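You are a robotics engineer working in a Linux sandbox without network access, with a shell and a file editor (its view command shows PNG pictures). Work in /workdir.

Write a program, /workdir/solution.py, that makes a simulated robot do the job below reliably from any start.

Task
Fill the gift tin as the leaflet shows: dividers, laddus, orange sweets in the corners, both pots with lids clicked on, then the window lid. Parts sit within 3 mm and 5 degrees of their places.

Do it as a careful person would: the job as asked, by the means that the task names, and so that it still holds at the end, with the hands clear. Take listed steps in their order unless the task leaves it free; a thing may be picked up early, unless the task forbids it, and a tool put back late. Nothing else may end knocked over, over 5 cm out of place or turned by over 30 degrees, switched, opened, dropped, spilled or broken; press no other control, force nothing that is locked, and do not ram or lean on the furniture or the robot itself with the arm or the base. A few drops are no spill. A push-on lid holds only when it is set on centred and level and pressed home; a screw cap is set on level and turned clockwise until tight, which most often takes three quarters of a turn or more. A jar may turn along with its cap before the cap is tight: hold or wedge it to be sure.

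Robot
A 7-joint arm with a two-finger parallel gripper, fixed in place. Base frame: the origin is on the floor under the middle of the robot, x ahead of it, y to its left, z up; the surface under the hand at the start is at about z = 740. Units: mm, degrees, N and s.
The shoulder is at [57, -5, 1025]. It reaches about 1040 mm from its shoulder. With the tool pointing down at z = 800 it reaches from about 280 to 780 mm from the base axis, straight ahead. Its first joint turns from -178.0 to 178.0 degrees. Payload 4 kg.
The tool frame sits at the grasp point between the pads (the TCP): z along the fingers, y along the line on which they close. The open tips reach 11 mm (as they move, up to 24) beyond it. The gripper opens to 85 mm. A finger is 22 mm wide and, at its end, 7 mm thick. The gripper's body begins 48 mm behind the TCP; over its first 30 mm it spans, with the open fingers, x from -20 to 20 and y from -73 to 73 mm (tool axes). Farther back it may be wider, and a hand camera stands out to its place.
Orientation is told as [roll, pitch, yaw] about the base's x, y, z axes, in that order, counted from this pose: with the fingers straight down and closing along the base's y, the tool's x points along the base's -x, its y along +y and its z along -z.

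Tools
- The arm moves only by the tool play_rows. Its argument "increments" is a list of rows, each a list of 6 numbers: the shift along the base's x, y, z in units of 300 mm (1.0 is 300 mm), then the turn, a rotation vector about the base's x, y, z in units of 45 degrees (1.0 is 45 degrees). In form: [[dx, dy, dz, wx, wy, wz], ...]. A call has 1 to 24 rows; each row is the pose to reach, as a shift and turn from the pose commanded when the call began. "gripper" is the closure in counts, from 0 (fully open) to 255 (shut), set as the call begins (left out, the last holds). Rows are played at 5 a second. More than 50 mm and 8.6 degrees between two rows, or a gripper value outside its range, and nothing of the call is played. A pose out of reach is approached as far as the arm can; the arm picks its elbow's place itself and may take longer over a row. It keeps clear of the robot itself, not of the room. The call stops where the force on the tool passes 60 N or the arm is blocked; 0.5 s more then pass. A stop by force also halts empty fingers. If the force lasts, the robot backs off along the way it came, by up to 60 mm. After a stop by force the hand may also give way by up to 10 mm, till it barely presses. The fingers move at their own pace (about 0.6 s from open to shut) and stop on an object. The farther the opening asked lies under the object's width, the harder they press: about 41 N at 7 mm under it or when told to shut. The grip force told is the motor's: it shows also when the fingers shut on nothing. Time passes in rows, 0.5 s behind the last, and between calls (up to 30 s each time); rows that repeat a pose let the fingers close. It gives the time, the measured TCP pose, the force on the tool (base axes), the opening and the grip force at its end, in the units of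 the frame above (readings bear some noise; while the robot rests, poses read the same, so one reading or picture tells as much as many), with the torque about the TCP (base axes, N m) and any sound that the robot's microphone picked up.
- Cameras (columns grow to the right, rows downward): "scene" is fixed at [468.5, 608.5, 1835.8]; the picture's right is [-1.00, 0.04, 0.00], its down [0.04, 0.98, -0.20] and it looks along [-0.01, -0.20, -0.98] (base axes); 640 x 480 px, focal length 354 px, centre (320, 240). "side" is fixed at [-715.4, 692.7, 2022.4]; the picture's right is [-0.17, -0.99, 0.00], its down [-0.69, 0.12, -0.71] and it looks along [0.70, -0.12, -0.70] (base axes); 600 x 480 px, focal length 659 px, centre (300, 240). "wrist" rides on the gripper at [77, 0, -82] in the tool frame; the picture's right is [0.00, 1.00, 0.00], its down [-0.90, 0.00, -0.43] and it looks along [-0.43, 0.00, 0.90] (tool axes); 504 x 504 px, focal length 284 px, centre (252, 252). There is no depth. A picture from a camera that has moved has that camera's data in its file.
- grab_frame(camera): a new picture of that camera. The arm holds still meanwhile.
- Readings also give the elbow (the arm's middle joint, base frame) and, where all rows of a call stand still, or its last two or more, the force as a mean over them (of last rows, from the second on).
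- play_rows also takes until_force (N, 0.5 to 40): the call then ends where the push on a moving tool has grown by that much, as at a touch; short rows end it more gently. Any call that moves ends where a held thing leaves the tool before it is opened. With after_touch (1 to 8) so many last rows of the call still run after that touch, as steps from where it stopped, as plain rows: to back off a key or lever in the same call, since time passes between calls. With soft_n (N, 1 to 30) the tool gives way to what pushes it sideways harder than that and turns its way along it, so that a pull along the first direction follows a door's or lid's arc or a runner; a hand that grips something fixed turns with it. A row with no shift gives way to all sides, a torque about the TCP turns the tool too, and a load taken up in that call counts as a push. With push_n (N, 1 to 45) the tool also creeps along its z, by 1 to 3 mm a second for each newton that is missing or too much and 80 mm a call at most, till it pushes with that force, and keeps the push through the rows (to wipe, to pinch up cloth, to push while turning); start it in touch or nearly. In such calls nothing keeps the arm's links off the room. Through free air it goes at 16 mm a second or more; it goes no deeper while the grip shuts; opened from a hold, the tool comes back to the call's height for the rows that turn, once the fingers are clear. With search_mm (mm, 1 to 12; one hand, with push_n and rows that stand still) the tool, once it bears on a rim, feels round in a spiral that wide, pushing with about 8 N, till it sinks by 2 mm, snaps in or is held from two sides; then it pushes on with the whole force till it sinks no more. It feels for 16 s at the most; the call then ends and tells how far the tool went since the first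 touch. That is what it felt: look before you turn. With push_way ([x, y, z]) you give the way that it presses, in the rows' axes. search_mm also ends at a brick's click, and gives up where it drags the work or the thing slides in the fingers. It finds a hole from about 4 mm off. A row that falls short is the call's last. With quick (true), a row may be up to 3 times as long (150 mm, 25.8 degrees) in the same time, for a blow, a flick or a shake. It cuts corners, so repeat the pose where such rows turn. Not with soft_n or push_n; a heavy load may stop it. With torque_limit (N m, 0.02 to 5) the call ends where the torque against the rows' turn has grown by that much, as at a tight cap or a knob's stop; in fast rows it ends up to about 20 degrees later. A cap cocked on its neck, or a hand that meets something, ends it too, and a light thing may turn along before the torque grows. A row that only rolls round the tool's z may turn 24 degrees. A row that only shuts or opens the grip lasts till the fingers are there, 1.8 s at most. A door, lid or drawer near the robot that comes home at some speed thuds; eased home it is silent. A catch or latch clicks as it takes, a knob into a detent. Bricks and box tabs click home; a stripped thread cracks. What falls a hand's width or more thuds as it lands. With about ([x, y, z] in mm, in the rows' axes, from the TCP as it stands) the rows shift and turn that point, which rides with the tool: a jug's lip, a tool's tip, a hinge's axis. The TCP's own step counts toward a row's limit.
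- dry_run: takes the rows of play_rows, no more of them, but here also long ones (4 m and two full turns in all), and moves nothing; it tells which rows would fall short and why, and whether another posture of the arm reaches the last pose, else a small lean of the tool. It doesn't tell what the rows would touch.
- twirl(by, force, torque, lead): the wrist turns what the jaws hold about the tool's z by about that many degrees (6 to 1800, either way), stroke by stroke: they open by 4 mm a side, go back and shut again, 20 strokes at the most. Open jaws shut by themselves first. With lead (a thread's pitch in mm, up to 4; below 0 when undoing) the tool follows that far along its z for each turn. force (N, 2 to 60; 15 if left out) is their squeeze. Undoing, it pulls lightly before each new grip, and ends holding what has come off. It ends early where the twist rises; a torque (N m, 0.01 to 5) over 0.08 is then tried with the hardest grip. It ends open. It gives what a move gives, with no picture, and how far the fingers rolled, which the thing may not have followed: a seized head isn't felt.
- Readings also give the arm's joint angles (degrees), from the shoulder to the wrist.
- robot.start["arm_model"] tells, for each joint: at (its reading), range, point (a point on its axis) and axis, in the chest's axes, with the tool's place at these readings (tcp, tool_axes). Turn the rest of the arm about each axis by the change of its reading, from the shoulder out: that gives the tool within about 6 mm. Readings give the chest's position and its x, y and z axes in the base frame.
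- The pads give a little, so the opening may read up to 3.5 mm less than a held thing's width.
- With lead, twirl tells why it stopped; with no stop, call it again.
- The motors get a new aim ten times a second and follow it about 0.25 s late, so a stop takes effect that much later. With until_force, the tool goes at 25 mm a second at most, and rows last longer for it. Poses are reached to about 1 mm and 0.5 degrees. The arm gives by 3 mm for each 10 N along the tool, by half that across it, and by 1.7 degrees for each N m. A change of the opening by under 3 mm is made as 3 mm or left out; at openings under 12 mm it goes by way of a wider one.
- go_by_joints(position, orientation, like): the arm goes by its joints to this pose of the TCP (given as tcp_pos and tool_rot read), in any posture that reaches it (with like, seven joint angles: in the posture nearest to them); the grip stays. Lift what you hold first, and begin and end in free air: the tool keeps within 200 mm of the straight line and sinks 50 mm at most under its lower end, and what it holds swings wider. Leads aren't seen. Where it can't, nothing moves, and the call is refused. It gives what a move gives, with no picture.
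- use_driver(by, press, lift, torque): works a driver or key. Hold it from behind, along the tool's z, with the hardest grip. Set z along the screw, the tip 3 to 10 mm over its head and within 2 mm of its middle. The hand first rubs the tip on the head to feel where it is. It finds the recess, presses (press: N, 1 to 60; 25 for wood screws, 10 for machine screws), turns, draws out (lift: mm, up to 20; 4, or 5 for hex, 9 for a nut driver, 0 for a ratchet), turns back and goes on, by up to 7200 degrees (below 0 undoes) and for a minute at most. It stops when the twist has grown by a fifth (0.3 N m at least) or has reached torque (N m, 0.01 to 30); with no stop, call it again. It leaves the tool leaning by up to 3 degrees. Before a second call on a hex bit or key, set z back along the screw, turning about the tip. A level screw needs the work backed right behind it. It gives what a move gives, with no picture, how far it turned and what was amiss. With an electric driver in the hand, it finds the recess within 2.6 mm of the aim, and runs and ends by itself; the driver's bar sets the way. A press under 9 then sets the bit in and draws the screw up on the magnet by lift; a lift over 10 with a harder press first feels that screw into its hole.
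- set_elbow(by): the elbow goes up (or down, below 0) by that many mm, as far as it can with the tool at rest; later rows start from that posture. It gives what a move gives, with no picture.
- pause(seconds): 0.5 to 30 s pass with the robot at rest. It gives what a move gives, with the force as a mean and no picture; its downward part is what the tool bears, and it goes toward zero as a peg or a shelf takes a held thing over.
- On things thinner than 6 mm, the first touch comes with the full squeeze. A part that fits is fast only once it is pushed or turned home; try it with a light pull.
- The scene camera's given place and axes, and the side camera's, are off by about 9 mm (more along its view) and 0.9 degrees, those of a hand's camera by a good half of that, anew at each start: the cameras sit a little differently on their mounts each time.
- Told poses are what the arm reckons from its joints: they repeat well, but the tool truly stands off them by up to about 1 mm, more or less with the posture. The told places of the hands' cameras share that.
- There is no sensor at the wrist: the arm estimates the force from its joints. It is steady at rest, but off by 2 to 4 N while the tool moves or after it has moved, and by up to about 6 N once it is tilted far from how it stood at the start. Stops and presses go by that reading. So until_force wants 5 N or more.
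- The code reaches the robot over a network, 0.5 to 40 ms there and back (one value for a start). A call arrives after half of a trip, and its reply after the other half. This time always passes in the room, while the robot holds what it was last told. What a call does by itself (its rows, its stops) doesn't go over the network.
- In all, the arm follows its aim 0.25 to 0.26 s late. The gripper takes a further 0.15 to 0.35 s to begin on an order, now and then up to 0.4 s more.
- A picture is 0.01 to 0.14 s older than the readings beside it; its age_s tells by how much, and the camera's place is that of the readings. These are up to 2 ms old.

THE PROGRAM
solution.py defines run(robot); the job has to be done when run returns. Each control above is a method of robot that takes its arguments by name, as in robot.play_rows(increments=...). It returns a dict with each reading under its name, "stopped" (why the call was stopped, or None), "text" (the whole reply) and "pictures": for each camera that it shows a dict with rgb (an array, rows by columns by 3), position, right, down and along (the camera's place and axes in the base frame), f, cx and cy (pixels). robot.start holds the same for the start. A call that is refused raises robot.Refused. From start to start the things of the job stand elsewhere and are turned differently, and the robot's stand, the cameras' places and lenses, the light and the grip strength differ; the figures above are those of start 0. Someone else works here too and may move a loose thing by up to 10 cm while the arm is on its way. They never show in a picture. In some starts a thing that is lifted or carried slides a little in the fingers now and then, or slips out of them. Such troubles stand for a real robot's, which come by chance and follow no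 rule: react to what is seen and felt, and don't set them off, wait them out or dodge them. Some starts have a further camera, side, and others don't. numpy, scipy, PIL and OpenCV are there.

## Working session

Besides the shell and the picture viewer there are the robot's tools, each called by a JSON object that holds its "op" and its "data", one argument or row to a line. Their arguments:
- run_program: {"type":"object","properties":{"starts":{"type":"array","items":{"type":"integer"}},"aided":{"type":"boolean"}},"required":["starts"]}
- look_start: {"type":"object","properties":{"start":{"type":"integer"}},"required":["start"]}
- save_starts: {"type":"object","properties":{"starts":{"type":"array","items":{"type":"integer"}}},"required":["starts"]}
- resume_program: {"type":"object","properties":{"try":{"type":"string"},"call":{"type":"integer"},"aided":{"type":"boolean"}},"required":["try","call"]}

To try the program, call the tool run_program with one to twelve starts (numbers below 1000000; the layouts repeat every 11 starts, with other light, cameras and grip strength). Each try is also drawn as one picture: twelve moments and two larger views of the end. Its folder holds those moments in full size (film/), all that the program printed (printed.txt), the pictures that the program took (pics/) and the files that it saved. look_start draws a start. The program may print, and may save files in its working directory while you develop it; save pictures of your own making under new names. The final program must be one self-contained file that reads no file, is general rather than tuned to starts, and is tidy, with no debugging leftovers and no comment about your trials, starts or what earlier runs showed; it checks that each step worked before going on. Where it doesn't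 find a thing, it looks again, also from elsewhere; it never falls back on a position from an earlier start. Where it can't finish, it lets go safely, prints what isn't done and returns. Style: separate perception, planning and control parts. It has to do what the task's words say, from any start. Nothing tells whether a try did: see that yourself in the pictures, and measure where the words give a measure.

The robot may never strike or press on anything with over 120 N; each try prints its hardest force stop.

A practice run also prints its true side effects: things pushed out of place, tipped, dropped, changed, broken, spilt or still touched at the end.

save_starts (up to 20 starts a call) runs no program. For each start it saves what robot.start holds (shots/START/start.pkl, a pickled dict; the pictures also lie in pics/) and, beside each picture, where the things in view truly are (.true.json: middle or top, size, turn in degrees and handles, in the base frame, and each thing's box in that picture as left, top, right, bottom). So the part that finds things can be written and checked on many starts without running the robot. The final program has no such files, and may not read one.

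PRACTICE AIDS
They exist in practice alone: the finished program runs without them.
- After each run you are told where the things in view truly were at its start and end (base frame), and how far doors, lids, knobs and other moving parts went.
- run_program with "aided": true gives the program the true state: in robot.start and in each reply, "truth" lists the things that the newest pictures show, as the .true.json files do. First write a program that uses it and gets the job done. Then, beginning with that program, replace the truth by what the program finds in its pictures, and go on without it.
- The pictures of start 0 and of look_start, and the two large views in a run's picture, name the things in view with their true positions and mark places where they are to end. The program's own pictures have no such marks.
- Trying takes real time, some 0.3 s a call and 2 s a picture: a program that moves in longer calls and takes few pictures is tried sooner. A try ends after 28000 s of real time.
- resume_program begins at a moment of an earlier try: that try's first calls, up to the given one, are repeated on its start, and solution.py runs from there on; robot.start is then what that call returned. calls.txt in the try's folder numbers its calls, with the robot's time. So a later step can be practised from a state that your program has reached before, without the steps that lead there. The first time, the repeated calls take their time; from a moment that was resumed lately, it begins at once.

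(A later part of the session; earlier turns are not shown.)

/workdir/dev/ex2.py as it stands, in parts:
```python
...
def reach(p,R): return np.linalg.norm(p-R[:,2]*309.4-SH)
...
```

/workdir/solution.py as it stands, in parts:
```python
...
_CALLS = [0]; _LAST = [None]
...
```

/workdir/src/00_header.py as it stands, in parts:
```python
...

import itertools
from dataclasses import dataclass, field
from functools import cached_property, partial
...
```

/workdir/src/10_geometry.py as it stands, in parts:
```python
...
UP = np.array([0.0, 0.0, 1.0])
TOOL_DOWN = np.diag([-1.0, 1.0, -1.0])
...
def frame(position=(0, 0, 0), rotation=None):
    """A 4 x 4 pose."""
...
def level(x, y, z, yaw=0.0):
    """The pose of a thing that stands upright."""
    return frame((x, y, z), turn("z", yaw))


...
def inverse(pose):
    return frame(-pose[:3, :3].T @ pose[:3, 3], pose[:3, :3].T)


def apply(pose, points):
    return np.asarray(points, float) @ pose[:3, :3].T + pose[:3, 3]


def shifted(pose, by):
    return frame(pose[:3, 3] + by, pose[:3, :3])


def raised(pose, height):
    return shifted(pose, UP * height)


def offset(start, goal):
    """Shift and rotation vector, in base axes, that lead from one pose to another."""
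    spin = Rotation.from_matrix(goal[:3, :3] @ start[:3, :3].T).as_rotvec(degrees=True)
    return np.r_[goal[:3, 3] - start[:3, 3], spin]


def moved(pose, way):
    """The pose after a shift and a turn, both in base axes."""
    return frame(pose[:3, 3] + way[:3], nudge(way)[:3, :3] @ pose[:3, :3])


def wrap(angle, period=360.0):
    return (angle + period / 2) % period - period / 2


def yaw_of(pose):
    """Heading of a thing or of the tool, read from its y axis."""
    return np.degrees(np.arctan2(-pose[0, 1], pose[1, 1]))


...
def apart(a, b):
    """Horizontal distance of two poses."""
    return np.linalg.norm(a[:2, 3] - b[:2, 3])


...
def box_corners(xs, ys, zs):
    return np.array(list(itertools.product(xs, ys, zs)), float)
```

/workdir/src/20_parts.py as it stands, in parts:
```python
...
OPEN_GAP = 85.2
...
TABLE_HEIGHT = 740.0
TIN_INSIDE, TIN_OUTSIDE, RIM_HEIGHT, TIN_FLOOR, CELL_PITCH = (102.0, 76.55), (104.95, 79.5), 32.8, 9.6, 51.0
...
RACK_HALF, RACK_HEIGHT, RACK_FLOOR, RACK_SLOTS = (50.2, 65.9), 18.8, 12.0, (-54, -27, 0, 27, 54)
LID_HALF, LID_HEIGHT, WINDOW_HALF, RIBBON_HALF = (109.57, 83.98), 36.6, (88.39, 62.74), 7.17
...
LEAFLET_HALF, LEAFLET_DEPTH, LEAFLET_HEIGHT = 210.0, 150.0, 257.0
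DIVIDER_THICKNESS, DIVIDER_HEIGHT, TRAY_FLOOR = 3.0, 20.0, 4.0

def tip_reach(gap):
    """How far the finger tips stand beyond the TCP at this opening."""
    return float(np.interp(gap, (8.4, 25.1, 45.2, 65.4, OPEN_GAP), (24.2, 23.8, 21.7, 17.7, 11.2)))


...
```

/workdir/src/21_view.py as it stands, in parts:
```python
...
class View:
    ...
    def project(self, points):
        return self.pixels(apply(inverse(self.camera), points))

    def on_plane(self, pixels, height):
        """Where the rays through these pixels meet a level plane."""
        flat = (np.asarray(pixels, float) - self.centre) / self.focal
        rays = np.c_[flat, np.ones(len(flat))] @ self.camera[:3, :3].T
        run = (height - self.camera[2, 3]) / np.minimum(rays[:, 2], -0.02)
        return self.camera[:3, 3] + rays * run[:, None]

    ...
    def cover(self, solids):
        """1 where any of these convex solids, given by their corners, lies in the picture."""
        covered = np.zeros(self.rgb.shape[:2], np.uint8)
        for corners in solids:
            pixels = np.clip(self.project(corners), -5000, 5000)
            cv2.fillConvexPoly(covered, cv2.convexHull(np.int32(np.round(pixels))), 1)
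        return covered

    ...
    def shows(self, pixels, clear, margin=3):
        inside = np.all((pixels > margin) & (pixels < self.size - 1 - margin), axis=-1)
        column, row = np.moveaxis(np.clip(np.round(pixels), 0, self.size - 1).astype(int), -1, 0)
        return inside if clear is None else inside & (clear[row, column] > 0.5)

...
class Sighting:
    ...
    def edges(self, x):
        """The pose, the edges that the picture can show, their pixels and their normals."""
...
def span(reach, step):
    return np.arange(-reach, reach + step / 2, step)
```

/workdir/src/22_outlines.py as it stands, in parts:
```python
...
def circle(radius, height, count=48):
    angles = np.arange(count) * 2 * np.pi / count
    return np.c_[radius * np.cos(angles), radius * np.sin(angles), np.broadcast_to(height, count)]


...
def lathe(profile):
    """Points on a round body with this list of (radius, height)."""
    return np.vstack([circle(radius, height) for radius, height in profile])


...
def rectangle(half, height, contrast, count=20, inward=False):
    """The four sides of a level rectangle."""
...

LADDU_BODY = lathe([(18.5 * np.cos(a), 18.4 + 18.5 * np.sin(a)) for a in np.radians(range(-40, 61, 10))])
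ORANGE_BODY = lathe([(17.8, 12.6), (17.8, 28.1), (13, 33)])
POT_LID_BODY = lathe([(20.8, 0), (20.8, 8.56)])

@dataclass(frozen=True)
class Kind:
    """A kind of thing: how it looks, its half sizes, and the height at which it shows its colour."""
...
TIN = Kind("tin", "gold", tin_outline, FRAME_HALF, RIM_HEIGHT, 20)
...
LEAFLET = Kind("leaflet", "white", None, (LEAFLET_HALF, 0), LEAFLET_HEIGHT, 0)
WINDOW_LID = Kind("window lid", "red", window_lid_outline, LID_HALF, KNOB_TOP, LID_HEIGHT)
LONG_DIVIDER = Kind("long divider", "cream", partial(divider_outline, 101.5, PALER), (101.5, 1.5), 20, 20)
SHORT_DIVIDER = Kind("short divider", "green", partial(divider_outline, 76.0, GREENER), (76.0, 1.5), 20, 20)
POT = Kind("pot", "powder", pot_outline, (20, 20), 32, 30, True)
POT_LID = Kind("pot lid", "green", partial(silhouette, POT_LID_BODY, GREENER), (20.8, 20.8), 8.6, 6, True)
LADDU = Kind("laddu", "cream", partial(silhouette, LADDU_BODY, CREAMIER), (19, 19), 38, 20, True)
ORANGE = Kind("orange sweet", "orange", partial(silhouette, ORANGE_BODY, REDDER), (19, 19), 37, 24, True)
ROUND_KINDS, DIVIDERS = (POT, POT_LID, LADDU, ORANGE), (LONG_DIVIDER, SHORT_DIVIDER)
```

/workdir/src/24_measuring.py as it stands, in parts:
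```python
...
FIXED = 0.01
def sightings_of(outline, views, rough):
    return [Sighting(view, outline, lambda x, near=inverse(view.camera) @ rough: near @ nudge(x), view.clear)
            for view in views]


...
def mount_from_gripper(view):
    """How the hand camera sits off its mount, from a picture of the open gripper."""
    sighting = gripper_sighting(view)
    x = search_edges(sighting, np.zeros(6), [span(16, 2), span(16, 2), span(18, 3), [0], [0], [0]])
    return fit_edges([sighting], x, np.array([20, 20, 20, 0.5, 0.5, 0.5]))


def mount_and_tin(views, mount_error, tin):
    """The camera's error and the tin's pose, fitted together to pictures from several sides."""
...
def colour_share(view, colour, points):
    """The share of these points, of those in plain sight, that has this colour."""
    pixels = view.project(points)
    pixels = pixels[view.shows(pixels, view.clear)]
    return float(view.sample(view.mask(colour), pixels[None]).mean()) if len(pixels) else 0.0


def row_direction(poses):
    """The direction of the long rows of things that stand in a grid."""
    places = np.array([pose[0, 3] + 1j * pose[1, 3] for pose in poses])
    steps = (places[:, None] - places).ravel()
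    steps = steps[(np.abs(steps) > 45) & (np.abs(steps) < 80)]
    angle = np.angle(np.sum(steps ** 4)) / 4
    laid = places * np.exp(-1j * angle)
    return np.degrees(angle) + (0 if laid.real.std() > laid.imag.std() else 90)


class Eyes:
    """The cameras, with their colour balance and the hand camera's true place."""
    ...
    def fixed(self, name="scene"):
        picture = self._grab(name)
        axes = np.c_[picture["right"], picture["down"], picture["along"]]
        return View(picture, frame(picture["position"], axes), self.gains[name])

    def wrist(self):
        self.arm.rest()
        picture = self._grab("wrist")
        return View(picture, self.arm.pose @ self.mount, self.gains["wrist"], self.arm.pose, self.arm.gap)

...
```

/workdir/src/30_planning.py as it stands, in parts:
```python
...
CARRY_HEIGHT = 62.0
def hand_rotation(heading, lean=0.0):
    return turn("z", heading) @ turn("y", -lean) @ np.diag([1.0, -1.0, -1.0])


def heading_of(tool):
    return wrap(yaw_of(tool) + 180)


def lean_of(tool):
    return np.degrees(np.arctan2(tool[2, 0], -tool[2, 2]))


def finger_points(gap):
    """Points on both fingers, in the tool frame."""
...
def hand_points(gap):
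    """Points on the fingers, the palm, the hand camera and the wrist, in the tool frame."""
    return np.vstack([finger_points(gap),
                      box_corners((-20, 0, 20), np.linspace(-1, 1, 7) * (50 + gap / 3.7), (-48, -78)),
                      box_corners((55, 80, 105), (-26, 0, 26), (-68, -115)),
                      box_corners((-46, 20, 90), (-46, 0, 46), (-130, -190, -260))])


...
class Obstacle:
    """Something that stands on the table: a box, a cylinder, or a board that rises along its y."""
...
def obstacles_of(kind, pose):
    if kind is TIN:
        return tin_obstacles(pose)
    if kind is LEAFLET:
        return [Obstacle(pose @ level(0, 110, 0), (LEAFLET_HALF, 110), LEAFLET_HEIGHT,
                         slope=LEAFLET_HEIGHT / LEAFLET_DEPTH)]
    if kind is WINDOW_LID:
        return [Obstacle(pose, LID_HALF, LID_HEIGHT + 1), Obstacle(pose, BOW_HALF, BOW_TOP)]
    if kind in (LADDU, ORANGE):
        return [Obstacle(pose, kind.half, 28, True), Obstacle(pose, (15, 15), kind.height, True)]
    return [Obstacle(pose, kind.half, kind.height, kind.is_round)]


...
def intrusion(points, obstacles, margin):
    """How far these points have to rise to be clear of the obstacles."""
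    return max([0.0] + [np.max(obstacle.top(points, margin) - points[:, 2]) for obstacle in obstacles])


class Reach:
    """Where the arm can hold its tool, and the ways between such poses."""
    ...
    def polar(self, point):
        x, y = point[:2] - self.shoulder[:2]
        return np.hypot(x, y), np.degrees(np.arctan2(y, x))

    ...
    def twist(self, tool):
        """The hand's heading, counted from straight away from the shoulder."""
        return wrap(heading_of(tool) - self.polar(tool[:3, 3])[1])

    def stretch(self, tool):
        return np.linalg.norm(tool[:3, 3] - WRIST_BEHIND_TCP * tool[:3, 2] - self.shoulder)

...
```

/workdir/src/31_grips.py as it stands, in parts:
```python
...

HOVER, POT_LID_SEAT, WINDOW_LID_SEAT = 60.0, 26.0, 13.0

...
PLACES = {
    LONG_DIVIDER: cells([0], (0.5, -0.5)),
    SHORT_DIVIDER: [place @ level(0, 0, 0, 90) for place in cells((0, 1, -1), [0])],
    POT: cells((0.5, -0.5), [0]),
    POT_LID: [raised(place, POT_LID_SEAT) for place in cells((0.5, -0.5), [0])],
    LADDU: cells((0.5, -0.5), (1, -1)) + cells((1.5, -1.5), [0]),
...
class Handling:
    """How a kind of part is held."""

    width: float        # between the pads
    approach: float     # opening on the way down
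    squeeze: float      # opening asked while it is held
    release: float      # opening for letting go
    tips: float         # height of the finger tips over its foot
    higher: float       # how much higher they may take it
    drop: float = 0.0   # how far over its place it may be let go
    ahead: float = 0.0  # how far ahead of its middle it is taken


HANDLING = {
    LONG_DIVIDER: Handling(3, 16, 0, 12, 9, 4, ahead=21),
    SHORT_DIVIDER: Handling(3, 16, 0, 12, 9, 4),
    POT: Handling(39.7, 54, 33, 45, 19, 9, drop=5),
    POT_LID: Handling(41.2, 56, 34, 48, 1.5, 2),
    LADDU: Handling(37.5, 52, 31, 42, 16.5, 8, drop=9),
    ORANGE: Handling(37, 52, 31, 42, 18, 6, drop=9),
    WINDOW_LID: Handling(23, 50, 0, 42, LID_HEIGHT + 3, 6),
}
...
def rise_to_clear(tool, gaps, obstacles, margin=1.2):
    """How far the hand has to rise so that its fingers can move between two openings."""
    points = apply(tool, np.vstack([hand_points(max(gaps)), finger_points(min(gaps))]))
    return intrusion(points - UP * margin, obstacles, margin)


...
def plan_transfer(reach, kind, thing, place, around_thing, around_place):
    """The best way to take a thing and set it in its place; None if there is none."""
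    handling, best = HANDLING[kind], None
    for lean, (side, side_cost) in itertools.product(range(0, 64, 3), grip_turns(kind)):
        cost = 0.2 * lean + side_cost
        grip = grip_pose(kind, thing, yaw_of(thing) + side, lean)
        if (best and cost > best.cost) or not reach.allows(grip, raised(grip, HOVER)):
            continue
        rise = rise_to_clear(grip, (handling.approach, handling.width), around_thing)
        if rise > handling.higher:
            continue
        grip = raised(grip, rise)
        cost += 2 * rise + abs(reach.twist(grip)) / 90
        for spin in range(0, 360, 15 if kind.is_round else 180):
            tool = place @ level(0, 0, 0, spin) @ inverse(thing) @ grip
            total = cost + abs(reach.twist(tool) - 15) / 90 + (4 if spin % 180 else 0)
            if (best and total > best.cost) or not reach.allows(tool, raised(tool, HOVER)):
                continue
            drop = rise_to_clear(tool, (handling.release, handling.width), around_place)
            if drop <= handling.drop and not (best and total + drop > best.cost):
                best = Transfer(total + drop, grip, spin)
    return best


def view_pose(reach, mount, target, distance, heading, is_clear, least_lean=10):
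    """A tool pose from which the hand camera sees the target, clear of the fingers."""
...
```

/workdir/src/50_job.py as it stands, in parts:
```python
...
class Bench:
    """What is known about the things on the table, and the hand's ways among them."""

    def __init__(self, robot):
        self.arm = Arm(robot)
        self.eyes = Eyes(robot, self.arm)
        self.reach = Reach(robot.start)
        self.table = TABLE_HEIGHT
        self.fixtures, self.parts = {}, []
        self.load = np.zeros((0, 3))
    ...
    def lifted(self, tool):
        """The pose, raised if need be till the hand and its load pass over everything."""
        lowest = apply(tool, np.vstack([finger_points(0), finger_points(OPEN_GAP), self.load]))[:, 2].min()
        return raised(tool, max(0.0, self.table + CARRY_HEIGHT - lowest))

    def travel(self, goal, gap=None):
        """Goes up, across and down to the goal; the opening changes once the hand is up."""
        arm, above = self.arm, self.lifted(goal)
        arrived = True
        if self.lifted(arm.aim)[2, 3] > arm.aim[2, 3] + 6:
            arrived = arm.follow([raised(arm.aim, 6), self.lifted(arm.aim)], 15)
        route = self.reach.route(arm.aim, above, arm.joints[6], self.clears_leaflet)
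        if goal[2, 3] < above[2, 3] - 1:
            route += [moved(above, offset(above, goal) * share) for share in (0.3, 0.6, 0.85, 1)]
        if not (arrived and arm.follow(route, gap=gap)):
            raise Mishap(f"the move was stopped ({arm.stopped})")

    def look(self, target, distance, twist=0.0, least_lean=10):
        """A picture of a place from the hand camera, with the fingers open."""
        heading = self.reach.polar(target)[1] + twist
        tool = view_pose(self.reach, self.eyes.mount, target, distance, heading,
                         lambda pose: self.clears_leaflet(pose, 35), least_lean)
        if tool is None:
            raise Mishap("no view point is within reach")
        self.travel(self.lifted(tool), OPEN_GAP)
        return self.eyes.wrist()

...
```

```bash
cd /workdir && python - <<'P'
def sub(f,a,b,n=1):
    s=open(f).read(); assert a in s,(f,a); open(f,'w').write(s.replace(a,b,n))
f='src/22_outlines.py'
sub(f,'lathe([(18.5 * np.cos(a), 18.4 + 18.5 * np.sin(a))','lathe([(18.3 * np.cos(a), 18.4 + 18.3 * np.sin(a))')
sub(f,'lathe([(17.8, 12.6), (17.8, 28.1), (13, 33)])','lathe([(17.95, 12.6), (17.95, 28.1), (13, 33)])')
sub('src/30_planning.py','''    if kind in (LADDU, ORANGE):
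''','''    if kind is POT:
        return [Obstacle(pose, kind.half, 23, True), Obstacle(pose, (18.3, 18.3), kind.height, True)]
    if kind in (LADDU, ORANGE):
''')
f='src/31_grips.py'
sub(f,'60.0, 26.0, 13.0','60.0, 26.6, 13.0')
sub(f,'''    drop: float = 0.0   # how''','''    over: float = 30.0  # how far over its place it halts for a look
    drop: float = 0.0   # how''')
sub(f,'Handling(41.2, 56, 34, 48, 1.5, 2)','Handling(41.2, 56, 33, 48, 1.5, 2, over=16)')
sub(f,'LID_HEIGHT + 3, 6)','LID_HEIGHT + 3, 6, over=44)')
sub(f,'''    handling, best = HANDLING[kind], None
''','''    handling, best = HANDLING[kind], None
    spins = [0] if is_near(thing, place) else range(0, 360, 15 if kind.is_round else 180)
''')
sub(f,'for spin in range(0, 360, 15 if kind.is_round else 180):','for spin in spins:')
sub(f,'cost = 0.2 * lean + side_cost','cost = 0.4 * lean + side_cost')
sub(f,'(4 if spin % 180 else 0)','(4 if spin and kind.is_round else 0)')
sub(f,'''@dataclass
class Transfer:''','''def is_near(thing, place):
    """Whether a thing stands so near its place that it only has to be shifted."""
    return np.linalg.norm(thing[:3, 3] - place[:3, 3]) < 9 and abs(wrap(yaw_of(thing) - yaw_of(place))) < 5


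@dataclass
class Transfer:''')
f='src/24_measuring.py'
sub(f,'''def row_direction(poses):''','''SWATCHES = {
    LONG_DIVIDER: np.linspace((-90, 0, DIVIDER_HEIGHT), (90, 0, DIVIDER_HEIGHT), 40),
    SHORT_DIVIDER: np.linspace((-70, 0, DIVIDER_HEIGHT), (70, 0, DIVIDER_HEIGHT), 40),
    POT: circle(9, 30), POT_LID: circle(14, 8.6), LADDU: circle(15, 29), ORANGE: circle(15, 30),
    WINDOW_LID: rectangle((99, 73), LID_HEIGHT, 0 * UP)[:, :3],
}


def confirm(kind, view, rough, rise=FIXED, reaches=(7, 3, 2)):
    """The pose of an upright part that shows near a rough pose, or None; its height may be off by rise."""
    spread = (5 + rise, 5 + rise, rise, FIXED, FIXED, FIXED if kind.is_round else 2)
    pose, fit = refine(kind.outline, [view], rough, spread, reaches)
    coloured = colour_share(view, kind.colour, apply(pose, SWATCHES[kind]))
    return pose if fit.hits >= 18 and fit.share > 0.5 and fit.share + coloured > 0.8 else None


def along_sight(view, kind, pose, foot):
    """The pose, moved along the line of sight till its foot is at that height."""
    middle = view.project(raised(pose, kind.shows_at)[None, :3, 3])
    return level(*view.on_plane(middle, foot + kind.shows_at)[0, :2], foot, yaw_of(pose))


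def find_round(kind, view, middle, reach, table, tin):
    """Poses of the round parts of a kind that stand within reach of a place."""
    poses = []
    for rough in spot(kind, view, middle, reach, table + TRAY_FLOOR):
        pose = confirm(kind, view, rough, 15, (9, 5, 3, 2))
        if pose is None:
            continue
        if lies_in(tin, pose):
            foot = tin[2, 3] + TIN_FLOOR
        elif colour_share(view, "table", apply(pose, circle(36, 0))) > 0.3:
            foot = table
        else:
            foot = table + TRAY_FLOOR
        if abs(pose[2, 3] - foot) < 6:
            pose = confirm(kind, view, along_sight(view, kind, pose, foot), reaches=(3, 2))
        if pose is not None and table - 3 < pose[2, 3] < table + 50:
            poses.append(pose)
    return poses


def find_box(kind, view, middle, reach, table):
    """The pose of the tin, the rack or the window lid within reach of a place, or None."""
    for rough in spot(kind, view, middle, reach, table, 0.35)[:2]:
        pose, fit = refine(kind.outline, [view], rough, (9, 9, FIXED, FIXED, FIXED, 3), (8, 4, 2),
                           [span(6, 1.5), span(6, 1.5), [0], [0], [0], span(3, 1)])
        if fit.hits > 40 and fit.share > 0.6:
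            return pose
    return None


def find_dividers(view, rack):
    """The kinds and poses of the dividers that stand in the rack."""
    found = []
    for slot in (rack @ level(0, y, RACK_FLOOR) for y in RACK_SLOTS):
        shares = [colour_share(view, kind.colour, apply(slot, SWATCHES[kind])) for kind in DIVIDERS]
        if max(shares) > 0.25:
            found.append((DIVIDERS[int(np.argmax(shares))], slot))
    return found


def row_direction(poses):''')
sub('src/20_parts.py','''def tip_reach(gap):''','''def lies_in(tin, pose):
    return bool(np.all(np.abs((inverse(tin) @ pose)[:2, 3]) < TIN_OUTSIDE))


def tip_reach(gap):''')
P
cat > src/40_control.py <<'P'
# ----------------------------------------------------------------------------------------------
# Control
# ----------------------------------------------------------------------------------------------

ROW_UNITS, ROWS_PER_CALL, ROW_TURN = np.repeat([300.0, 45.0], 3), 24, 8.0
DOWN, GIVE_PER_NEWTON = [0.0, 0.0, -1.0], 0.3


class Mishap(Exception):
    """A step went wrong; it may be tried again."""


class Arm:
    """The robot's moves and its latest readings."""

    def __init__(self, robot):
        self.robot = robot
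        self.asked_gap = OPEN_GAP
        self.clicks = 0
        self._note(robot.start)
        self.aim = self.pose

    def _note(self, reply):
        rotation = Rotation.from_euler("xyz", reply["tool_rot"], degrees=True).as_matrix()
        self.pose = frame(reply["tcp_pos"], rotation @ TOOL_DOWN)
        self.joints, self.gap = reply["joint angles"], reply["finger_gap"]
        self.force, self.stopped = np.array(reply["contact_force"]), reply["stopped"]
        self.clicks += bool(re.search(r"heard:.*(snap|click)", reply["text"]))

    def _play(self, poses, **options):
        """Plays rows. They count from the commanded pose, of which aim is the running estimate."""
        rows = [(offset(self.aim, pose) / ROW_UNITS).tolist() for pose in poses]
        closure = int(np.clip(round(255 * (1 - self.asked_gap / OPEN_GAP)), 0, 255))
        try:
            self._note(self.robot.play_rows(increments=rows, gripper=closure, **options))
        except self.robot.Refused as refusal:
            raise Mishap(f"a move was refused ({refusal})") from refusal
        miss = offset(poses[-1], self.pose)
        self.aim = moved(poses[-1], np.where(np.abs(miss) < 1.3, 0.3 * miss, miss))

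    def _follow(self, waypoints, step, **options):
        poses = []
        for start, goal in zip([self.aim] + waypoints, waypoints):
            way = offset(start, goal)
            count = int(max(np.linalg.norm(way[:3]) / step, np.linalg.norm(way[3:]) / min(ROW_TURN, step))) + 1
            poses += [moved(start, way * (i + 1) / count) for i in range(count)]
        while poses:
            first = offset(self.aim, poses[0])
            if np.linalg.norm(first[3:]) > 30 or np.linalg.norm(first[:3]) > 120:
                raise Mishap("the arm fell behind its way")
            if np.linalg.norm(first[:3]) > 49 or np.linalg.norm(first[3:]) > 8.5:
                poses.insert(0, moved(self.aim, first / 2))
                continue
            self._play(poses[:ROWS_PER_CALL], **options)
            poses = [] if self.stopped else poses[ROWS_PER_CALL:]

    def move(self, waypoints, step=45.0, gap=None):
        """Goes through the waypoints in free air, in rows of at most step mm."""
        self.asked_gap = self.asked_gap if gap is None else gap
        for way in (waypoints, waypoints[-1:]):
            self._follow(way, step)
            if self.stopped:
                raise Mishap(self.stopped)
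            if np.abs(offset(self.pose, waypoints[-1])).max() < 2:
                return

    def rest(self, seconds=0.5):
        self._note(self.robot.pause(seconds=seconds))

    def grip(self, gap):
        """Sets the opening and waits for the fingers."""
        self.asked_gap = gap
        self._play([self.aim] * 3)

    def feel(self, goal, force=6.0, step=1.5):
        """Creeps toward the goal till it touches something; tells how far above the goal it ends."""
        self._follow([goal], step, until_force=force)
        return self.pose[2, 3] - goal[2, 3]

    def feel_round(self, width, force):
        """Pushes down and feels in a spiral for the way in."""
        self._play([self.aim] * 3, push_n=force, search_mm=width, push_way=DOWN)

    def press(self, force):
        self._play([self.aim] * 8, push_n=force, push_way=DOWN)

    def back_off(self, height):
        """Takes a push off and rises by that height."""
        goal = raised(self.pose, height)
        for _ in range(5):
            self._follow([raised(goal, GIVE_PER_NEWTON * max(self.force[2] - 3, 0))], 5)
            if self.pose[2, 3] > goal[2, 3] - 1:
                return
P
sed -i 's/^import itertools$/import itertools\nimport re/; s/from dataclasses import dataclass, field/from dataclasses import dataclass/' src/00_header.py
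cat > src/50_bench.py <<'P'
# ----------------------------------------------------------------------------------------------
# The job: getting about, looking, and keeping track of the parts
# ----------------------------------------------------------------------------------------------

@dataclass(eq=False)
class Part:
    """A part, where it was last seen, and the number of its place once it sits there."""

    kind: Kind
    pose: np.ndarray
    place: int = None


class Bench:
    """What is known about the things on the table, and the hand's ways among them."""

    def __init__(self, robot):
        self.arm = Arm(robot)
        self.eyes = Eyes(robot, self.arm)
        self.reach = Reach(robot.start)
        self.table, self.tray_yaw = TABLE_HEIGHT, 0.0
        self.fixtures, self.parts, self.missed_at = {}, [], []
        self.load = np.zeros((0, 3))

    @property
    def tin(self):
        return self.fixtures[TIN]

    def loose(self, kind):
        return [part for part in self.parts if part.kind is kind and part.place is None]

    def forget(self, part):
        self.parts.remove(part)
        self.missed_at.append(part.pose)

    def obstacles(self, near, but=None):
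        things = list(self.fixtures.items()) + [(p.kind, p.pose) for p in self.parts if p is not but]
        return [obstacle for kind, pose in things if kind is LEAFLET or apart(pose, near) < 300
                for obstacle in obstacles_of(kind, pose)]

    # Getting about

    def clears_leaflet(self, tool, margin=20):
        if LEAFLET not in self.fixtures:
            return True
        points = apply(tool, np.vstack([hand_points(self.arm.asked_gap), self.load]))
        return intrusion(points, obstacles_of(LEAFLET, self.fixtures[LEAFLET]), margin) == 0

    def lifted(self, tool):
        """The pose, raised if need be till the hand and its load pass over everything."""
        lowest = apply(tool, np.vstack([finger_points(0), finger_points(OPEN_GAP), self.load]))[:, 2].min()
        return raised(tool, max(0.0, self.table + CARRY_HEIGHT - lowest))

    def travel(self, goal, gap=None):
        """Goes up, across and down to the goal; the opening changes once the hand is up."""
        arm, above = self.arm, self.lifted(goal)
        if self.lifted(arm.aim)[2, 3] > arm.aim[2, 3] + 6:
            arm.move([raised(arm.aim, 6), self.lifted(arm.aim)], 15)
        route = self.reach.route(arm.aim, above, arm.joints[6], self.clears_leaflet)
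        if goal[2, 3] < above[2, 3] - 1:
            route += [moved(above, offset(above, goal) * share) for share in (0.3, 0.6, 0.85, 1)]
        arm.move(route, gap=gap)

    def look(self, target, distance, twist=0.0, least_lean=10):
        """A picture from the hand camera, with the fingers open, of what stands at a pose."""
        middle = raised(target, 20)[:3, 3]
        tool = view_pose(self.reach, self.eyes.mount, middle, distance, self.reach.polar(middle)[1] + twist,
                         lambda pose: self.clears_leaflet(pose, 35), least_lean)
        if tool is None:
            raise Mishap("no view point is within reach")
        self.travel(self.lifted(tool), OPEN_GAP)
        return self.eyes.wrist()

    def park(self, aside=0.0):
        """Draws the hand in, out of the fixed cameras' way."""
        bearing = self.reach.polar(self.fixtures.get(TIN, self.arm.pose)[:3, 3])[1] + aside
        self.travel(frame(self.reach.point(330, bearing, self.table + 300), hand_rotation(bearing)), OPEN_GAP)

    # Finding

    def overviews(self):
        """Pictures from the fixed cameras, with the hand parked here and there."""
        for aside in (0, -35, 35):
            self.park(aside)
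            for name in self.eyes.fixed_cameras:
                yield self.eyes.fixed(name)

    def survey(self):
        """Finds the tin and the leaflet, calibrates the hand camera and counts the parts."""
        for view in self.overviews():
            found = {kind: spot(kind, view, self.reach.shoulder, 1200, self.table) for kind in (TIN, LEAFLET)}
            self.fixtures.update({kind: poses[0] for kind, poses in found.items() if poses})
            if len(self.fixtures) == len(found) and self.calibrate():
                break
        else:
            raise Mishap("the tin or the leaflet wasn't found")
        for kind, places in PLACES.items():
            for hint in self.hints(kind, view):
                if len(self.loose(kind)) < len(places):
                    self.scan(kind, hint)
        on_tray = [part for part in self.parts if part.kind in (POT, LADDU, ORANGE)]
        if len(on_tray) > 3:
            rows = row_direction([part.pose for part in on_tray])
            self.tray_yaw = yaw_of(self.tin) + wrap(rows - yaw_of(self.tin), 180)
        for part in self.parts:
            if part.kind.is_round:
                part.pose = level(*part.pose[:3, 3], self.tray_yaw)

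    def calibrate(self):
        """Measures the hand camera's true place together with the tin; tells whether that worked."""
        views = [self.look(self.tin, 230, twist, lean) for twist, lean in ((0, 12), (-90, 8), (90, 8))]
        self.eyes.mount_error = mount_from_gripper(views[0]).x
        for view in views:
            view.camera = view.tool @ self.eyes.mount
        for rough in spot(TIN, views[0], self.tin[:3, 3], 200, self.table)[:1]:
            rough, _ = refine(tin_outline, views[:1], rough, (9, 9, 1, FIXED, FIXED, 3), (8, 4, 2),
                              [span(8, 1), span(8, 1), [0], [0], [0], span(3, 1)])
            self.eyes.mount_error, tin, fit = mount_and_tin(views, self.eyes.mount_error, rough)
            if fit.share > 0.7:
                self.fixtures[TIN], self.table = tin, tin[2, 3]
                return True
        return False

    def measure_tin(self, view):
        """Updates the tin's pose from a close view; tells whether it shows where it was."""
        tin, fit = refine(tin_outline, [view], self.tin, (0.5, 0.5, FIXED, FIXED, FIXED, 0.2), (4, 2))
        if fit.share > 0.5:
            self.fixtures[TIN] = level(*tin[:2, 3], self.tin[2, 3], yaw_of(tin))
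        return fit.share > 0.3

    def hints(self, kind, view):
        """Places at which a fixed camera shows something like a part of this kind."""
        leaflet = box_corners((-LEAFLET_HALF, LEAFLET_HALF), [0], [0])
        leaflet = np.vstack([leaflet, leaflet + (0, LEAFLET_DEPTH, LEAFLET_HEIGHT)])
        printed = view.cover([apply(self.fixtures[LEAFLET], leaflet)])
        for pose in spot(RACK if kind in DIVIDERS else kind, view, self.reach.shoulder, 1100, self.table, 0.4):
            known = any(part.kind.is_round and apart(part.pose, pose) < 30 for part in self.parts)
            if not known and view.shows(view.project(pose[:3, 3]), 1 - printed):
                yield pose

    def scan(self, kind, target):
        """Looks round a place for parts of this kind, and notes the round ones of any kind."""
        try:
            view = self.look(target, 230 if kind in DIVIDERS else 280)
        except Mishap as mishap:
            print(f"Can't look there: {mishap}.")
            return
        if kind in DIVIDERS:
            rack = find_box(RACK, view, target[:3, 3], 200, self.table)
            if rack is not None:
                self.fixtures[RACK] = rack
                for found in find_dividers(view, rack):
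                    self.note(*found)
        if kind is WINDOW_LID:
            self.note(kind, find_box(kind, view, target[:3, 3], 200, self.table))
        self.note_round(view, target, 180)

    def note_round(self, view, middle, reach):
        for kind in ROUND_KINDS:
            for pose in find_round(kind, view, middle[:3, 3], reach, self.table, self.tin):
                self.note(kind, level(*pose[:3, 3], self.tray_yaw))

    def note(self, kind, pose):
        """Enters a part that was seen, or updates the loose one that it is."""
        if pose is None:
            return
        same = [part for part in self.parts if part.kind is kind and apart(part.pose, pose) < 20]
        if not same:
            self.parts.append(Part(kind, pose))
        elif same[0].place is None:
            same[0].pose = pose

    def places_to_search(self, kind):
        """Where a part went missing, then what the fixed cameras hint at, then the whole table."""
        while self.missed_at:
            yield self.missed_at.pop()
        for view in self.overviews():
            yield from itertools.islice(self.hints(kind, view), 4)
        top, bearing = self.eyes.fixed(), self.reach.polar(self.tin[:3, 3])[1]
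        for radius, aside in itertools.product((620, 860, 400), (0, 22, 44, 66, -22, -44, -66)):
            point = self.reach.point(radius, bearing + aside, self.table)
            if top.shows(top.project(point), top.clear):
                yield frame(point)

    def find(self, kind):
        """The loose parts of this kind; if none is known, it looks for one."""
        targets = self.places_to_search(kind)
        while not self.loose(kind):
            target = next(targets, None)
            if target is None:
                raise Mishap(f"no {kind.name} was found")
            self.scan(kind, target)
        return self.loose(kind)
P
rm src/50_job.py
cat > src/60_packer.py <<'P'
# ----------------------------------------------------------------------------------------------
# The job: moving the parts into the tin
# ----------------------------------------------------------------------------------------------

TOLERANCE, MISHAPS_PER_STEP = 2.2, 8


class Packer:
    """Takes one part after the other, sets it in its place and checks it there."""

    def __init__(self, bench):
        self.bench, self.arm, self.eyes = bench, bench.arm, bench.eyes
        self.part = self.held = None

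    def open_places(self, kind):
        taken = [part.place for part in self.bench.parts if part.kind is kind]
        return [number for number in range(len(PLACES[kind])) if number not in taken]

    def open_steps(self):
        return [kind for kind in PLACES if self.open_places(kind)]

    def place_pose(self, kind, number):
        return self.bench.tin @ PLACES[kind][number]

    def pack(self):
        """Works through the steps, going back to an earlier one if its part is found amiss."""
        mishaps = dict.fromkeys(PLACES, 0)
        while self.open_steps():
            kind = self.open_steps()[0]
            try:
                if kind is WINDOW_LID:
                    self.inspect()
                self.transfer(kind)
            except Mishap as mishap:
                print(f"{kind.name.capitalize()}: {mishap}.")
                self.recover()
                mishaps[kind] += 1
                if mishaps[kind] > MISHAPS_PER_STEP:
                    raise

    def transfer(self, kind):
        part, number, plan = self.approach(kind)
        self.take(part, plan.grip)
        if is_near(part.pose, self.place_pose(kind, number)) and kind.is_round and kind is not POT_LID:
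            self.shift_to(self.place_pose(kind, number))
        else:
            self.set_in(number, plan.spin)
        self.let_go()
        self.check(part, number)

    # Taking

    def choose(self, kind):
        """The next part and place: first what lies amiss in the tin, else the farthest part."""
        bench, numbers = self.bench, self.open_places(kind)
        part = max(bench.find(kind), key=lambda p: (lies_in(bench.tin, p.pose), bench.reach.polar(p.pose[:3, 3])[0]))
        if not lies_in(bench.tin, part.pose):
            return part, numbers[0]
        number = min(numbers, key=lambda n: apart(self.place_pose(kind, n), part.pose))
        place_yaw = yaw_of(self.place_pose(kind, number))
        turned = 0 if kind.is_round else wrap(yaw_of(part.pose) - place_yaw, 180)
        part.pose = level(*part.pose[:3, 3], place_yaw + turned)
        return part, number

    def plan(self, part, number):
        bench, place = self.bench, self.place_pose(part.kind, number)
        around = bench.obstacles(part.pose, None if part.kind is WINDOW_LID else part)
        plan = plan_transfer(bench.reach, part.kind, part.pose, place, around, bench.obstacles(place, part))
        if plan is None:
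            bench.forget(part)
            raise Mishap("there is no room to take it")
        return plan

    def approach(self, kind):
        """Hovers over the next part and measures it there; gives it, its place's number and the plan."""
        bench = self.bench
        for _ in range(6):
            part, number = self.choose(kind)
            bench.travel(raised(self.plan(part, number).grip, HOVER), OPEN_GAP)
            view = self.eyes.wrist()
            pose = confirm(kind, view, part.pose)
            if pose is None:
                bench.forget(part)
            bench.note_round(view, part.pose, 120)
            if pose is not None:
                part.pose = pose
                return part, number, self.plan(part, number)
        raise Mishap("it isn't where it was seen")

    def holds(self):
        handling = HANDLING[self.part.kind]
        return handling.squeeze + 1.5 < self.arm.gap < handling.approach - 6

    def take(self, part, grip):
        arm, handling = self.arm, HANDLING[part.kind]
        self.part = part
        self.bench.travel(raised(grip, 45), handling.approach)
        if arm.feel(grip, 7, 3) > 2.5:
            raise Mishap("the fingers met something on the way down")
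        arm.grip(handling.squeeze)
        if not self.holds():
            raise Mishap("the fingers didn't get it")
        self.held = inverse(arm.pose) @ part.pose
        self.held[1, 3] = 0
        along, across = (span(half, half / 2) for half in part.kind.half)
        self.bench.load = apply(self.held, box_corners(along, across, [0]))

    # Setting in

    def goal_for(self, place):
        return place @ inverse(self.held)

    def measure_held(self, view):
        """Notes how the part sits in the fingers, if it has slid."""
        kind, expected = self.part.kind, view.tool @ self.held
        if kind.is_round:
            spread = (3, 3, 3, FIXED, FIXED, FIXED)
        else:
            spread = (3, 3, 3, 2, 2, 3) if kind is WINDOW_LID else (3, 1, 1, FIXED, FIXED, 0.5)
        pose, fit = refine(kind.outline, [view], expected, spread, (8, 4, 2))
        if fit.share > 0.45 and not (kind.is_round and np.linalg.norm(offset(pose, expected)[:3]) < 2):
            self.held = inverse(view.tool) @ pose

    def target(self, number, spin):
        """Where the held part has to go; a pot lid goes where its pot stands."""
        kind = self.part.kind
        place = self.place_pose(kind, number) @ level(0, 0, 0, spin)
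        if kind is POT_LID:
            place[:2, 3] = next(p for p in self.bench.parts if p.kind is POT and p.place == number).pose[:2, 3]
        return place

    def set_in(self, number, spin):
        """Carries the held part over its place, looks, and sets it in; it may take several tries."""
        bench, kind = self.bench, self.part.kind
        handling = HANDLING[kind]
        for _ in range(4):
            bench.travel(raised(self.goal_for(self.target(number, spin)), handling.over))
            view = self.eyes.wrist()
            if not self.holds():
                raise Mishap("it has left the fingers")
            if kind is not WINDOW_LID and not bench.measure_tin(view):
                raise Mishap("the tin isn't where it was")
            self.measure_held(view)
            place = self.target(number, spin)
            self.arm.move([raised(self.goal_for(place), handling.over - 2)], 5)
            lower = self.click_on if kind is POT_LID else self.lower if kind.is_round else self.seat
            if lower(place):
                if kind is POT_LID:
                    self.shift_to(self.place_pose(kind, number) @ level(0, 0, 0, spin))
                return
            self.arm.back_off(5)
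        raise Mishap("it won't go into its place")

    def lower(self, place):
        """Lowers a round part into its cell as far as the fingers can follow it."""
        handling, goal = HANDLING[self.part.kind], self.goal_for(place)
        drop = rise_to_clear(goal, (handling.release, handling.width), self.bench.obstacles(place, self.part))
        return self.arm.feel(raised(goal, drop), 6, 2.5) < 4

    def seat(self, place):
        """Lowers a close-fitting part, feeling for the way in wherever it meets an edge."""
        arm, goal = self.arm, self.goal_for(place)
        arm.feel(raised(goal, -4))
        for _ in range(4):
            if arm.pose[2, 3] < goal[2, 3] + 2.5 or not self.holds():
                break
            arm.feel_round(3, 12)
        return self.holds() and arm.pose[2, 3] < goal[2, 3] + 4

    def click_on(self, place):
        """Sets a pot lid on and presses, ever harder, till it clicks."""
        arm, clicks = self.arm, self.arm.clicks
        if arm.feel(raised(self.goal_for(place), -4)) > 9:
            return False
        for force in (10, 17, 25, 35, 45):
            if arm.clicks == clicks and self.holds():
                arm.press(force)
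        return arm.clicks > clicks

    def shift_to(self, place):
        """Lifts the held part just off the floor and sets it down in the middle of its cell."""
        goal = self.goal_for(place)
        self.arm.back_off(2)
        self.arm.move([frame(np.r_[goal[:2, 3], self.arm.pose[2, 3]], goal[:3, :3])], 2)
        self.arm.feel(goal)

    def let_go(self):
        self.part.pose = self.arm.pose @ self.held
        self.arm.grip(HANDLING[self.part.kind].release)
        self.part = self.held = None
        self.bench.load = np.zeros((0, 3))

    # Checking and recovering

    def judge(self, part, number, view, tolerance):
        """Books a part as sitting in its place, as loose or as missing, by what the view shows."""
        place = self.place_pose(part.kind, number)
        pose = confirm(part.kind, view, place, FIXED if part.kind.is_round else 3)
        part.place = None
        if pose is None:
            self.bench.forget(part)
            raise Mishap(f"a {part.kind.name} doesn't show in its place")
        part.pose, miss = pose, offset(place, pose)
        if np.linalg.norm(miss[:2]) > tolerance or np.abs(miss[2:]).max() > 3:
            raise Mishap(f"a {part.kind.name} sits {np.linalg.norm(miss[:3]):.1f} mm off its place")
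        part.place = number

    def check(self, part, number):
        self.bench.travel(raised(self.arm.aim, HOVER), OPEN_GAP)
        view = self.eyes.wrist()
        if part.kind is not WINDOW_LID:
            self.bench.measure_tin(view)
        self.judge(part, number, view, TOLERANCE)

    def inspect(self):
        """A last look at the sweets and the pots before the tin is closed."""
        view = self.bench.look(self.bench.tin, 230)
        self.bench.measure_tin(view)
        for part in list(self.bench.parts):
            if part.kind in (POT_LID, LADDU, ORANGE) and part.place is not None:
                self.judge(part, part.place, view, TOLERANCE + 0.6)

    def recover(self):
        """Frees the hand: what it still holds goes back to where it was taken from."""
        arm, bench, part = self.arm, self.bench, self.part
        if part is None:
            return
        try:
            if self.held is not None and self.holds():
                bench.travel(raised(self.goal_for(part.pose), 45))
                self.seat(part.pose) if part.kind in DIVIDERS else arm.feel(self.goal_for(part.pose), 6, 2.5)
                self.let_go()
        except Mishap as mishap:
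            print(f"Putting it back: {mishap}.")
        if self.part is not None:
            if self.held is not None:
                part.pose = level(*arm.pose[:2, 3], bench.table)
            bench.forget(part)
            arm.grip(max(arm.asked_gap, HANDLING[part.kind].release))
            self.part = self.held = None
            bench.load = np.zeros((0, 3))


def run(robot):
    bench = Bench(robot)
    packer = Packer(bench)
    try:
        bench.survey()
        packer.pack()
        print("The tin is filled and closed.")
    except Mishap as mishap:
        print(f"Giving up: {mishap}. Not done:", ", ".join(kind.name for kind in packer.open_steps()))
    try:
        bench.park()
    except Mishap as mishap:
        print(f"The hand can't be parked: {mishap}.")
P
cat > dev/debug.py <<'P'
# ---- practice-only tracing ----
import pickle as _pk, os as _os, time as _time, builtins as _bi
np.set_printoptions(precision=2, suppress=True, linewidth=200)
_N = [0]; _CALLS = [0]; _LAST = [None]
_LOG = open('log.txt', 'w')
def log(*a): _bi.print(*a, file=_LOG, flush=True)
def print(*a): _bi.print(f'#{_CALLS[0]} v{_N[0]}', *[str(x)[:110] for x in a]); log('!!', *a)
def _f(v, d=1): return '[' + ' '.join(f'{x + 0:.{d}f}' for x in np.round(v, d)) + ']'
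_play0 = Arm._play
def _play(self, poses, **o):
    _play0(self, poses, **o)
    extra = [l for l in _LAST[0]['text'].split('\n') if l.split(':')[0] not in ('time','tcp_pos','tool_rot','contact_force','torque','finger_gap','gripper_force','joint angles','elbow','chest position','chest axes','mean force',"joints allow a turn about the tool's z of")]
    log(f'   #{_CALLS[0]} n={len(poses)}', *[f'{k[:5]}={v}' for k, v in o.items() if k != 'push_way'], f'z={self.pose[2,3]:.1f} e' + _f(offset(poses[-1], self.pose)), 'F' + _f(self.force, 0), f'gap {self.gap}/{self.asked_gap:.0f} g{_LAST[0]["gripper_force"]:.0f}', 'q' + _f(self.joints, 0), (self.stopped or '').replace('the force on the tool changed by as much as was asked', 'touch').split(';')[0], *[e for e in extra if e != self.stopped])
Arm._play = _play
class _Rob:
    def __init__(s, r): s.r = r; s.start = r.start; s.Refused = r.Refused
    def __getattr__(s, n):
        f = getattr(s.r, n)
        def g(**k):
            _CALLS[0] += 1; o = f(**k)
            if 'tcp_pos' in o: _LAST[0] = o
            if n == 'pause' and 'heard' in o['text']: log('   pause', o['text'].split('heard')[1])
            return o
        return g
_wrist0, _fixed0 = Eyes.wrist, Eyes.fixed
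def _keep(v, name):
    _N[0] += 1; v.n = _N[0]; log(f'   picture {v.n} {name} call#{_CALLS[0]} by', *[f.name for f in __import__('traceback').extract_stack()[-5:-2]])
    _pk.dump(dict(rgb=np.uint8(np.clip(v.rgb, 0, 255)), f=v.focal, cx=v.centre[0]+.5, cy=v.centre[1]+.5, camera=v.camera, tool=v.tool, gap=v.gap), open(f'v{v.n:03d}.pkl', 'wb'))
    return v
Eyes.wrist = lambda s: _keep(_wrist0(s), 'wrist')
Eyes.fixed = lambda s, name='scene': _keep(_fixed0(s, name), name)
_refine0 = refine
_OVER = {}; _QUIET = [0]; _FIT = [None]
def refine(outline, views, rough, spread, *a, **k):
    pose, fit = _refine0(outline, views, rough, spread, *a, **k)
    kind = next((q for q in (TIN, RACK, *PLACES) if q.outline is outline), None); name = kind.name if kind else 'other'
    v = views[-1]
    col = colour_share(v, kind.colour, apply(pose, SWATCHES[kind])) if kind in SWATCHES else 0
    log(f'   {"." if _QUIET[0] else ""}fit {name} v{v.n} x' + _f(fit.x), f'{fit.hits}/{fit.visible} c{col:.2f} at', _f(pose[:3, 3]), f'{yaw_of(pose):.1f}')
    _OVER.setdefault(v.n, []).append((sightings_of(outline, [v], pose)[0].edges(np.zeros(6))[2], rough, pose, name, _QUIET[0], fit.hits, fit.visible, col))
    return pose, fit
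_find_round0 = find_round
def find_round(*a):
    _QUIET[0] = 1
    try: return _find_round0(*a)
    finally: _QUIET[0] = 0
def _trace(cls, name, before=None, after=None):
    f0 = getattr(cls, name)
    def f(s, *a, **k):
        if before: before(s, *a)
        r = f0(s, *a, **k)
        if after: after(s, r, *a)
        return r
    setattr(cls, name, f)
_trace(Packer, 'transfer', lambda s, k: log('=====', k.name, s.open_places(k)[0], f't={_LAST[0]["time"]:.0f}'))
_trace(Packer, 'plan', None, lambda s, t, part, n: log(f'  plan {t.cost:.1f} at', _f(part.pose[:3, 3]), f'lean {lean_of(t.grip):.0f} twist {s.bench.reach.twist(t.grip):.0f} spin {t.spin} side {wrap(heading_of(t.grip) - yaw_of(part.pose)):.0f} stretch {s.bench.reach.stretch(t.grip):.0f}'))
for _n in ('seat', 'lower', 'click_on'):
    _trace(Packer, _n, None, lambda s, r, place, _n=_n: log(f'  {_n} {r}', _f(offset(s.goal_for(place), s.arm.pose))))
_trace(Bench, 'survey', None, lambda s, r: (log('mount', _f(s.eyes.mount_error, 2), 'tin', _f(s.tin[:3, 3]), f'{yaw_of(s.tin):.1f}'), [log('  part', p.kind.name, _f(p.pose[:3, 3]), f'{yaw_of(p.pose):.0f}') for p in s.parts]))
_trace(Bench, 'forget', lambda s, p: log('  forget', p.kind.name, _f(p.pose[:3, 3])))
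_run0 = run
def run(robot):
    try: _run0(_Rob(robot))
    finally: _pk.dump(_OVER, open('over.pk', 'wb'))
P
dev/build.sh dev/debug.py && df -h /workdir | tail -1
```

```text
/dev/vda        252G  1.9G   80G   3% /
```

{"op": "run_program", "data": {
  "starts": [3,4]
}}

```text
start 3: the program ran to its end; ended at 1388 s after 380 calls; force stops 0; side effects: none; picture: runs/009_start3/film.png
truly, at the start (base frame, mm): long divider middle [647.0, -261.0, 762.0], turned 1.0 degrees; long divider middle [647.0, -288.0, 762.0], turned 1.0 degrees; short divider middle [647.0, -315.0, 762.0], turned 1.0 degrees; short divider middle [648.0, -342.0, 762.0], turned 1.0 degrees; short divider middle [648.0, -369.0, 762.0], turned 1.0 degrees; rava laddu middle [557.0, 286.0, 762.0], turned -67.0 degrees; rava laddu middle [583.0, 224.0, 762.0], turned -67.0 degrees; rava laddu middle [609.0, 162.0, 762.0], turned -67.0 degrees; rava laddu middle [636.0, 101.0, 762.0], turned -67.0 degrees; rava laddu middle [619.0, 312.0, 762.0], turned -67.0 degrees; rava laddu middle [646.0, 251.0, 762.0], turned -67.0 degrees; kesari sweet middle [672.0, 189.0, 762.0], turned -67.0 degrees; kesari sweet middle [698.0, 127.0, 762.0], turned -67.0 degrees; kesari sweet middle [682.0, 339.0, 762.0], turned -67.0 degrees; kesari sweet middle [708.0, 277.0, 762.0], turned -67.0 degrees; nut powder pot middle [734.0, 216.0, 760.0], turned -67.0 degrees
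truly, at the end (base frame, mm): long divider middle [660.0, -100.0, 760.0], turned 90.0 degrees; long divider middle [604.0, -99.0, 751.0], turned 105.0 degrees; short divider middle [662.0, -313.0, 762.0], turned 0.0 degrees; short divider middle [662.0, -340.0, 762.0], turned 0.0 degrees; short divider middle [634.0, -99.0, 762.0], turned -1.0 degrees; rava laddu middle [557.0, 286.0, 762.0], turned -67.0 degrees; rava laddu middle [583.0, 224.0, 762.0], turned -67.0 degrees; rava laddu middle [609.0, 162.0, 762.0], turned -67.0 degrees; rava laddu middle [636.0, 101.0, 762.0], turned -67.0 degrees; rava laddu middle [619.0, 312.0, 762.0], turned -67.0 degrees; rava laddu middle [646.0, 251.0, 762.0], turned -67.0 degrees; kesari sweet middle [672.0, 189.0, 762.0], turned -67.0 degrees; kesari sweet middle [698.0, 127.0, 762.0], turned -67.0 degrees; kesari sweet middle [682.0, 339.0, 762.0], turned -67.0 degrees; kesari sweet middle [708.0, 277.0, 762.0], turned -67.0 degrees; nut powder pot middle [734.0, 216.0, 760.0], turned -67.0 degrees
#116 v20 Short divider: it won't go into its place.
#177 v25 Short divider: it won't go into its place.
#231 v30 Short divider: a short divider sits 3.7 mm off its place.
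#263 v34 Short divider: a short divider sits 4.5 mm off its place.
#294 v38 Short divider: a short divider sits 4.1 mm off its place.
#315 v41 Short divider: a short divider sits 4.6 mm off its place.
#337 v44 Short divider: a short divider sits 4.4 mm off its place.
#358 v47 Short divider: a short divider sits 4.3 mm off its place.
#379 v50 Short divider: a short divider sits 4.2 mm off its place.
#379 v50 Giving up: a short divider sits 4.2 mm off its place. Not done: short divider, pot, pot lid, laddu, orange sweet, window lid

start 4: the program ran to its end; ended at 1 s after 2 calls; force stops 0; side effects: none; picture: runs/009_start4/film.png
truly, at the start (base frame, mm): long divider middle [559.0, 402.0, 762.0], turned 45.0 degrees; long divider middle [578.0, 383.0, 762.0], turned 45.0 degrees; short divider middle [597.0, 364.0, 762.0], turned 45.0 degrees; short divider middle [617.0, 345.0, 762.0], turned 45.0 degrees; short divider middle [636.0, 326.0, 762.0], turned 45.0 degrees; rava laddu middle [45.0, 689.0, 762.0], turned -43.0 degrees; rava laddu middle [95.0, 644.0, 762.0], turned -43.0 degrees; rava laddu middle [144.0, 598.0, 762.0], turned -43.0 degrees; rava laddu middle [193.0, 553.0, 762.0], turned -43.0 degrees; rava laddu middle [91.0, 739.0, 762.0], turned -43.0 degrees; rava laddu middle [141.0, 694.0, 762.0], turned -43.0 degrees; kesari sweet middle [190.0, 648.0, 762.0], turned -43.0 degrees; kesari sweet middle [239.0, 603.0, 762.0], turned -43.0 degrees; kesari sweet middle [137.0, 789.0, 762.0], turned -43.0 degrees; kesari sweet middle [187.0, 744.0, 762.0], turned -43.0 degrees; nut powder pot middle [236.0, 699.0, 760.0], turned -43.0 degrees
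truly, at the end (base frame, mm): long divider middle [559.0, 402.0, 762.0], turned 45.0 degrees; long divider middle [578.0, 383.0, 762.0], turned 45.0 degrees; short divider middle [597.0, 364.0, 762.0], turned 45.0 degrees; short divider middle [617.0, 345.0, 762.0], turned 45.0 degrees; short divider middle [636.0, 326.0, 762.0], turned 45.0 degrees; rava laddu middle [45.0, 689.0, 762.0], turned -43.0 degrees; rava laddu middle [95.0, 644.0, 762.0], turned -43.0 degrees; rava laddu middle [144.0, 598.0, 762.0], turned -43.0 degrees; rava laddu middle [193.0, 553.0, 762.0], turned -43.0 degrees; rava laddu middle [91.0, 739.0, 762.0], turned -43.0 degrees; rava laddu middle [141.0, 694.0, 762.0], turned -43.0 degrees; kesari sweet middle [190.0, 648.0, 762.0], turned -43.0 degrees; kesari sweet middle [239.0, 603.0, 762.0], turned -43.0 degrees; kesari sweet middle [137.0, 789.0, 762.0], turned -43.0 degrees; kesari sweet middle [187.0, 744.0, 762.0], turned -43.0 degrees; nut powder pot middle [236.0, 699.0, 760.0], turned -43.0 degrees
#1 v0 Giving up: stopped in row 1: the arm was blocked (arm near the robot's body); the commanded pose is now the me long divider, short divider, pot, pot lid, laddu, orange sweet, window lid
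#2 v0 The hand can't be parked: stopped in row 1: the arm was blocked (arm near the robot's body); the commanded pos
```

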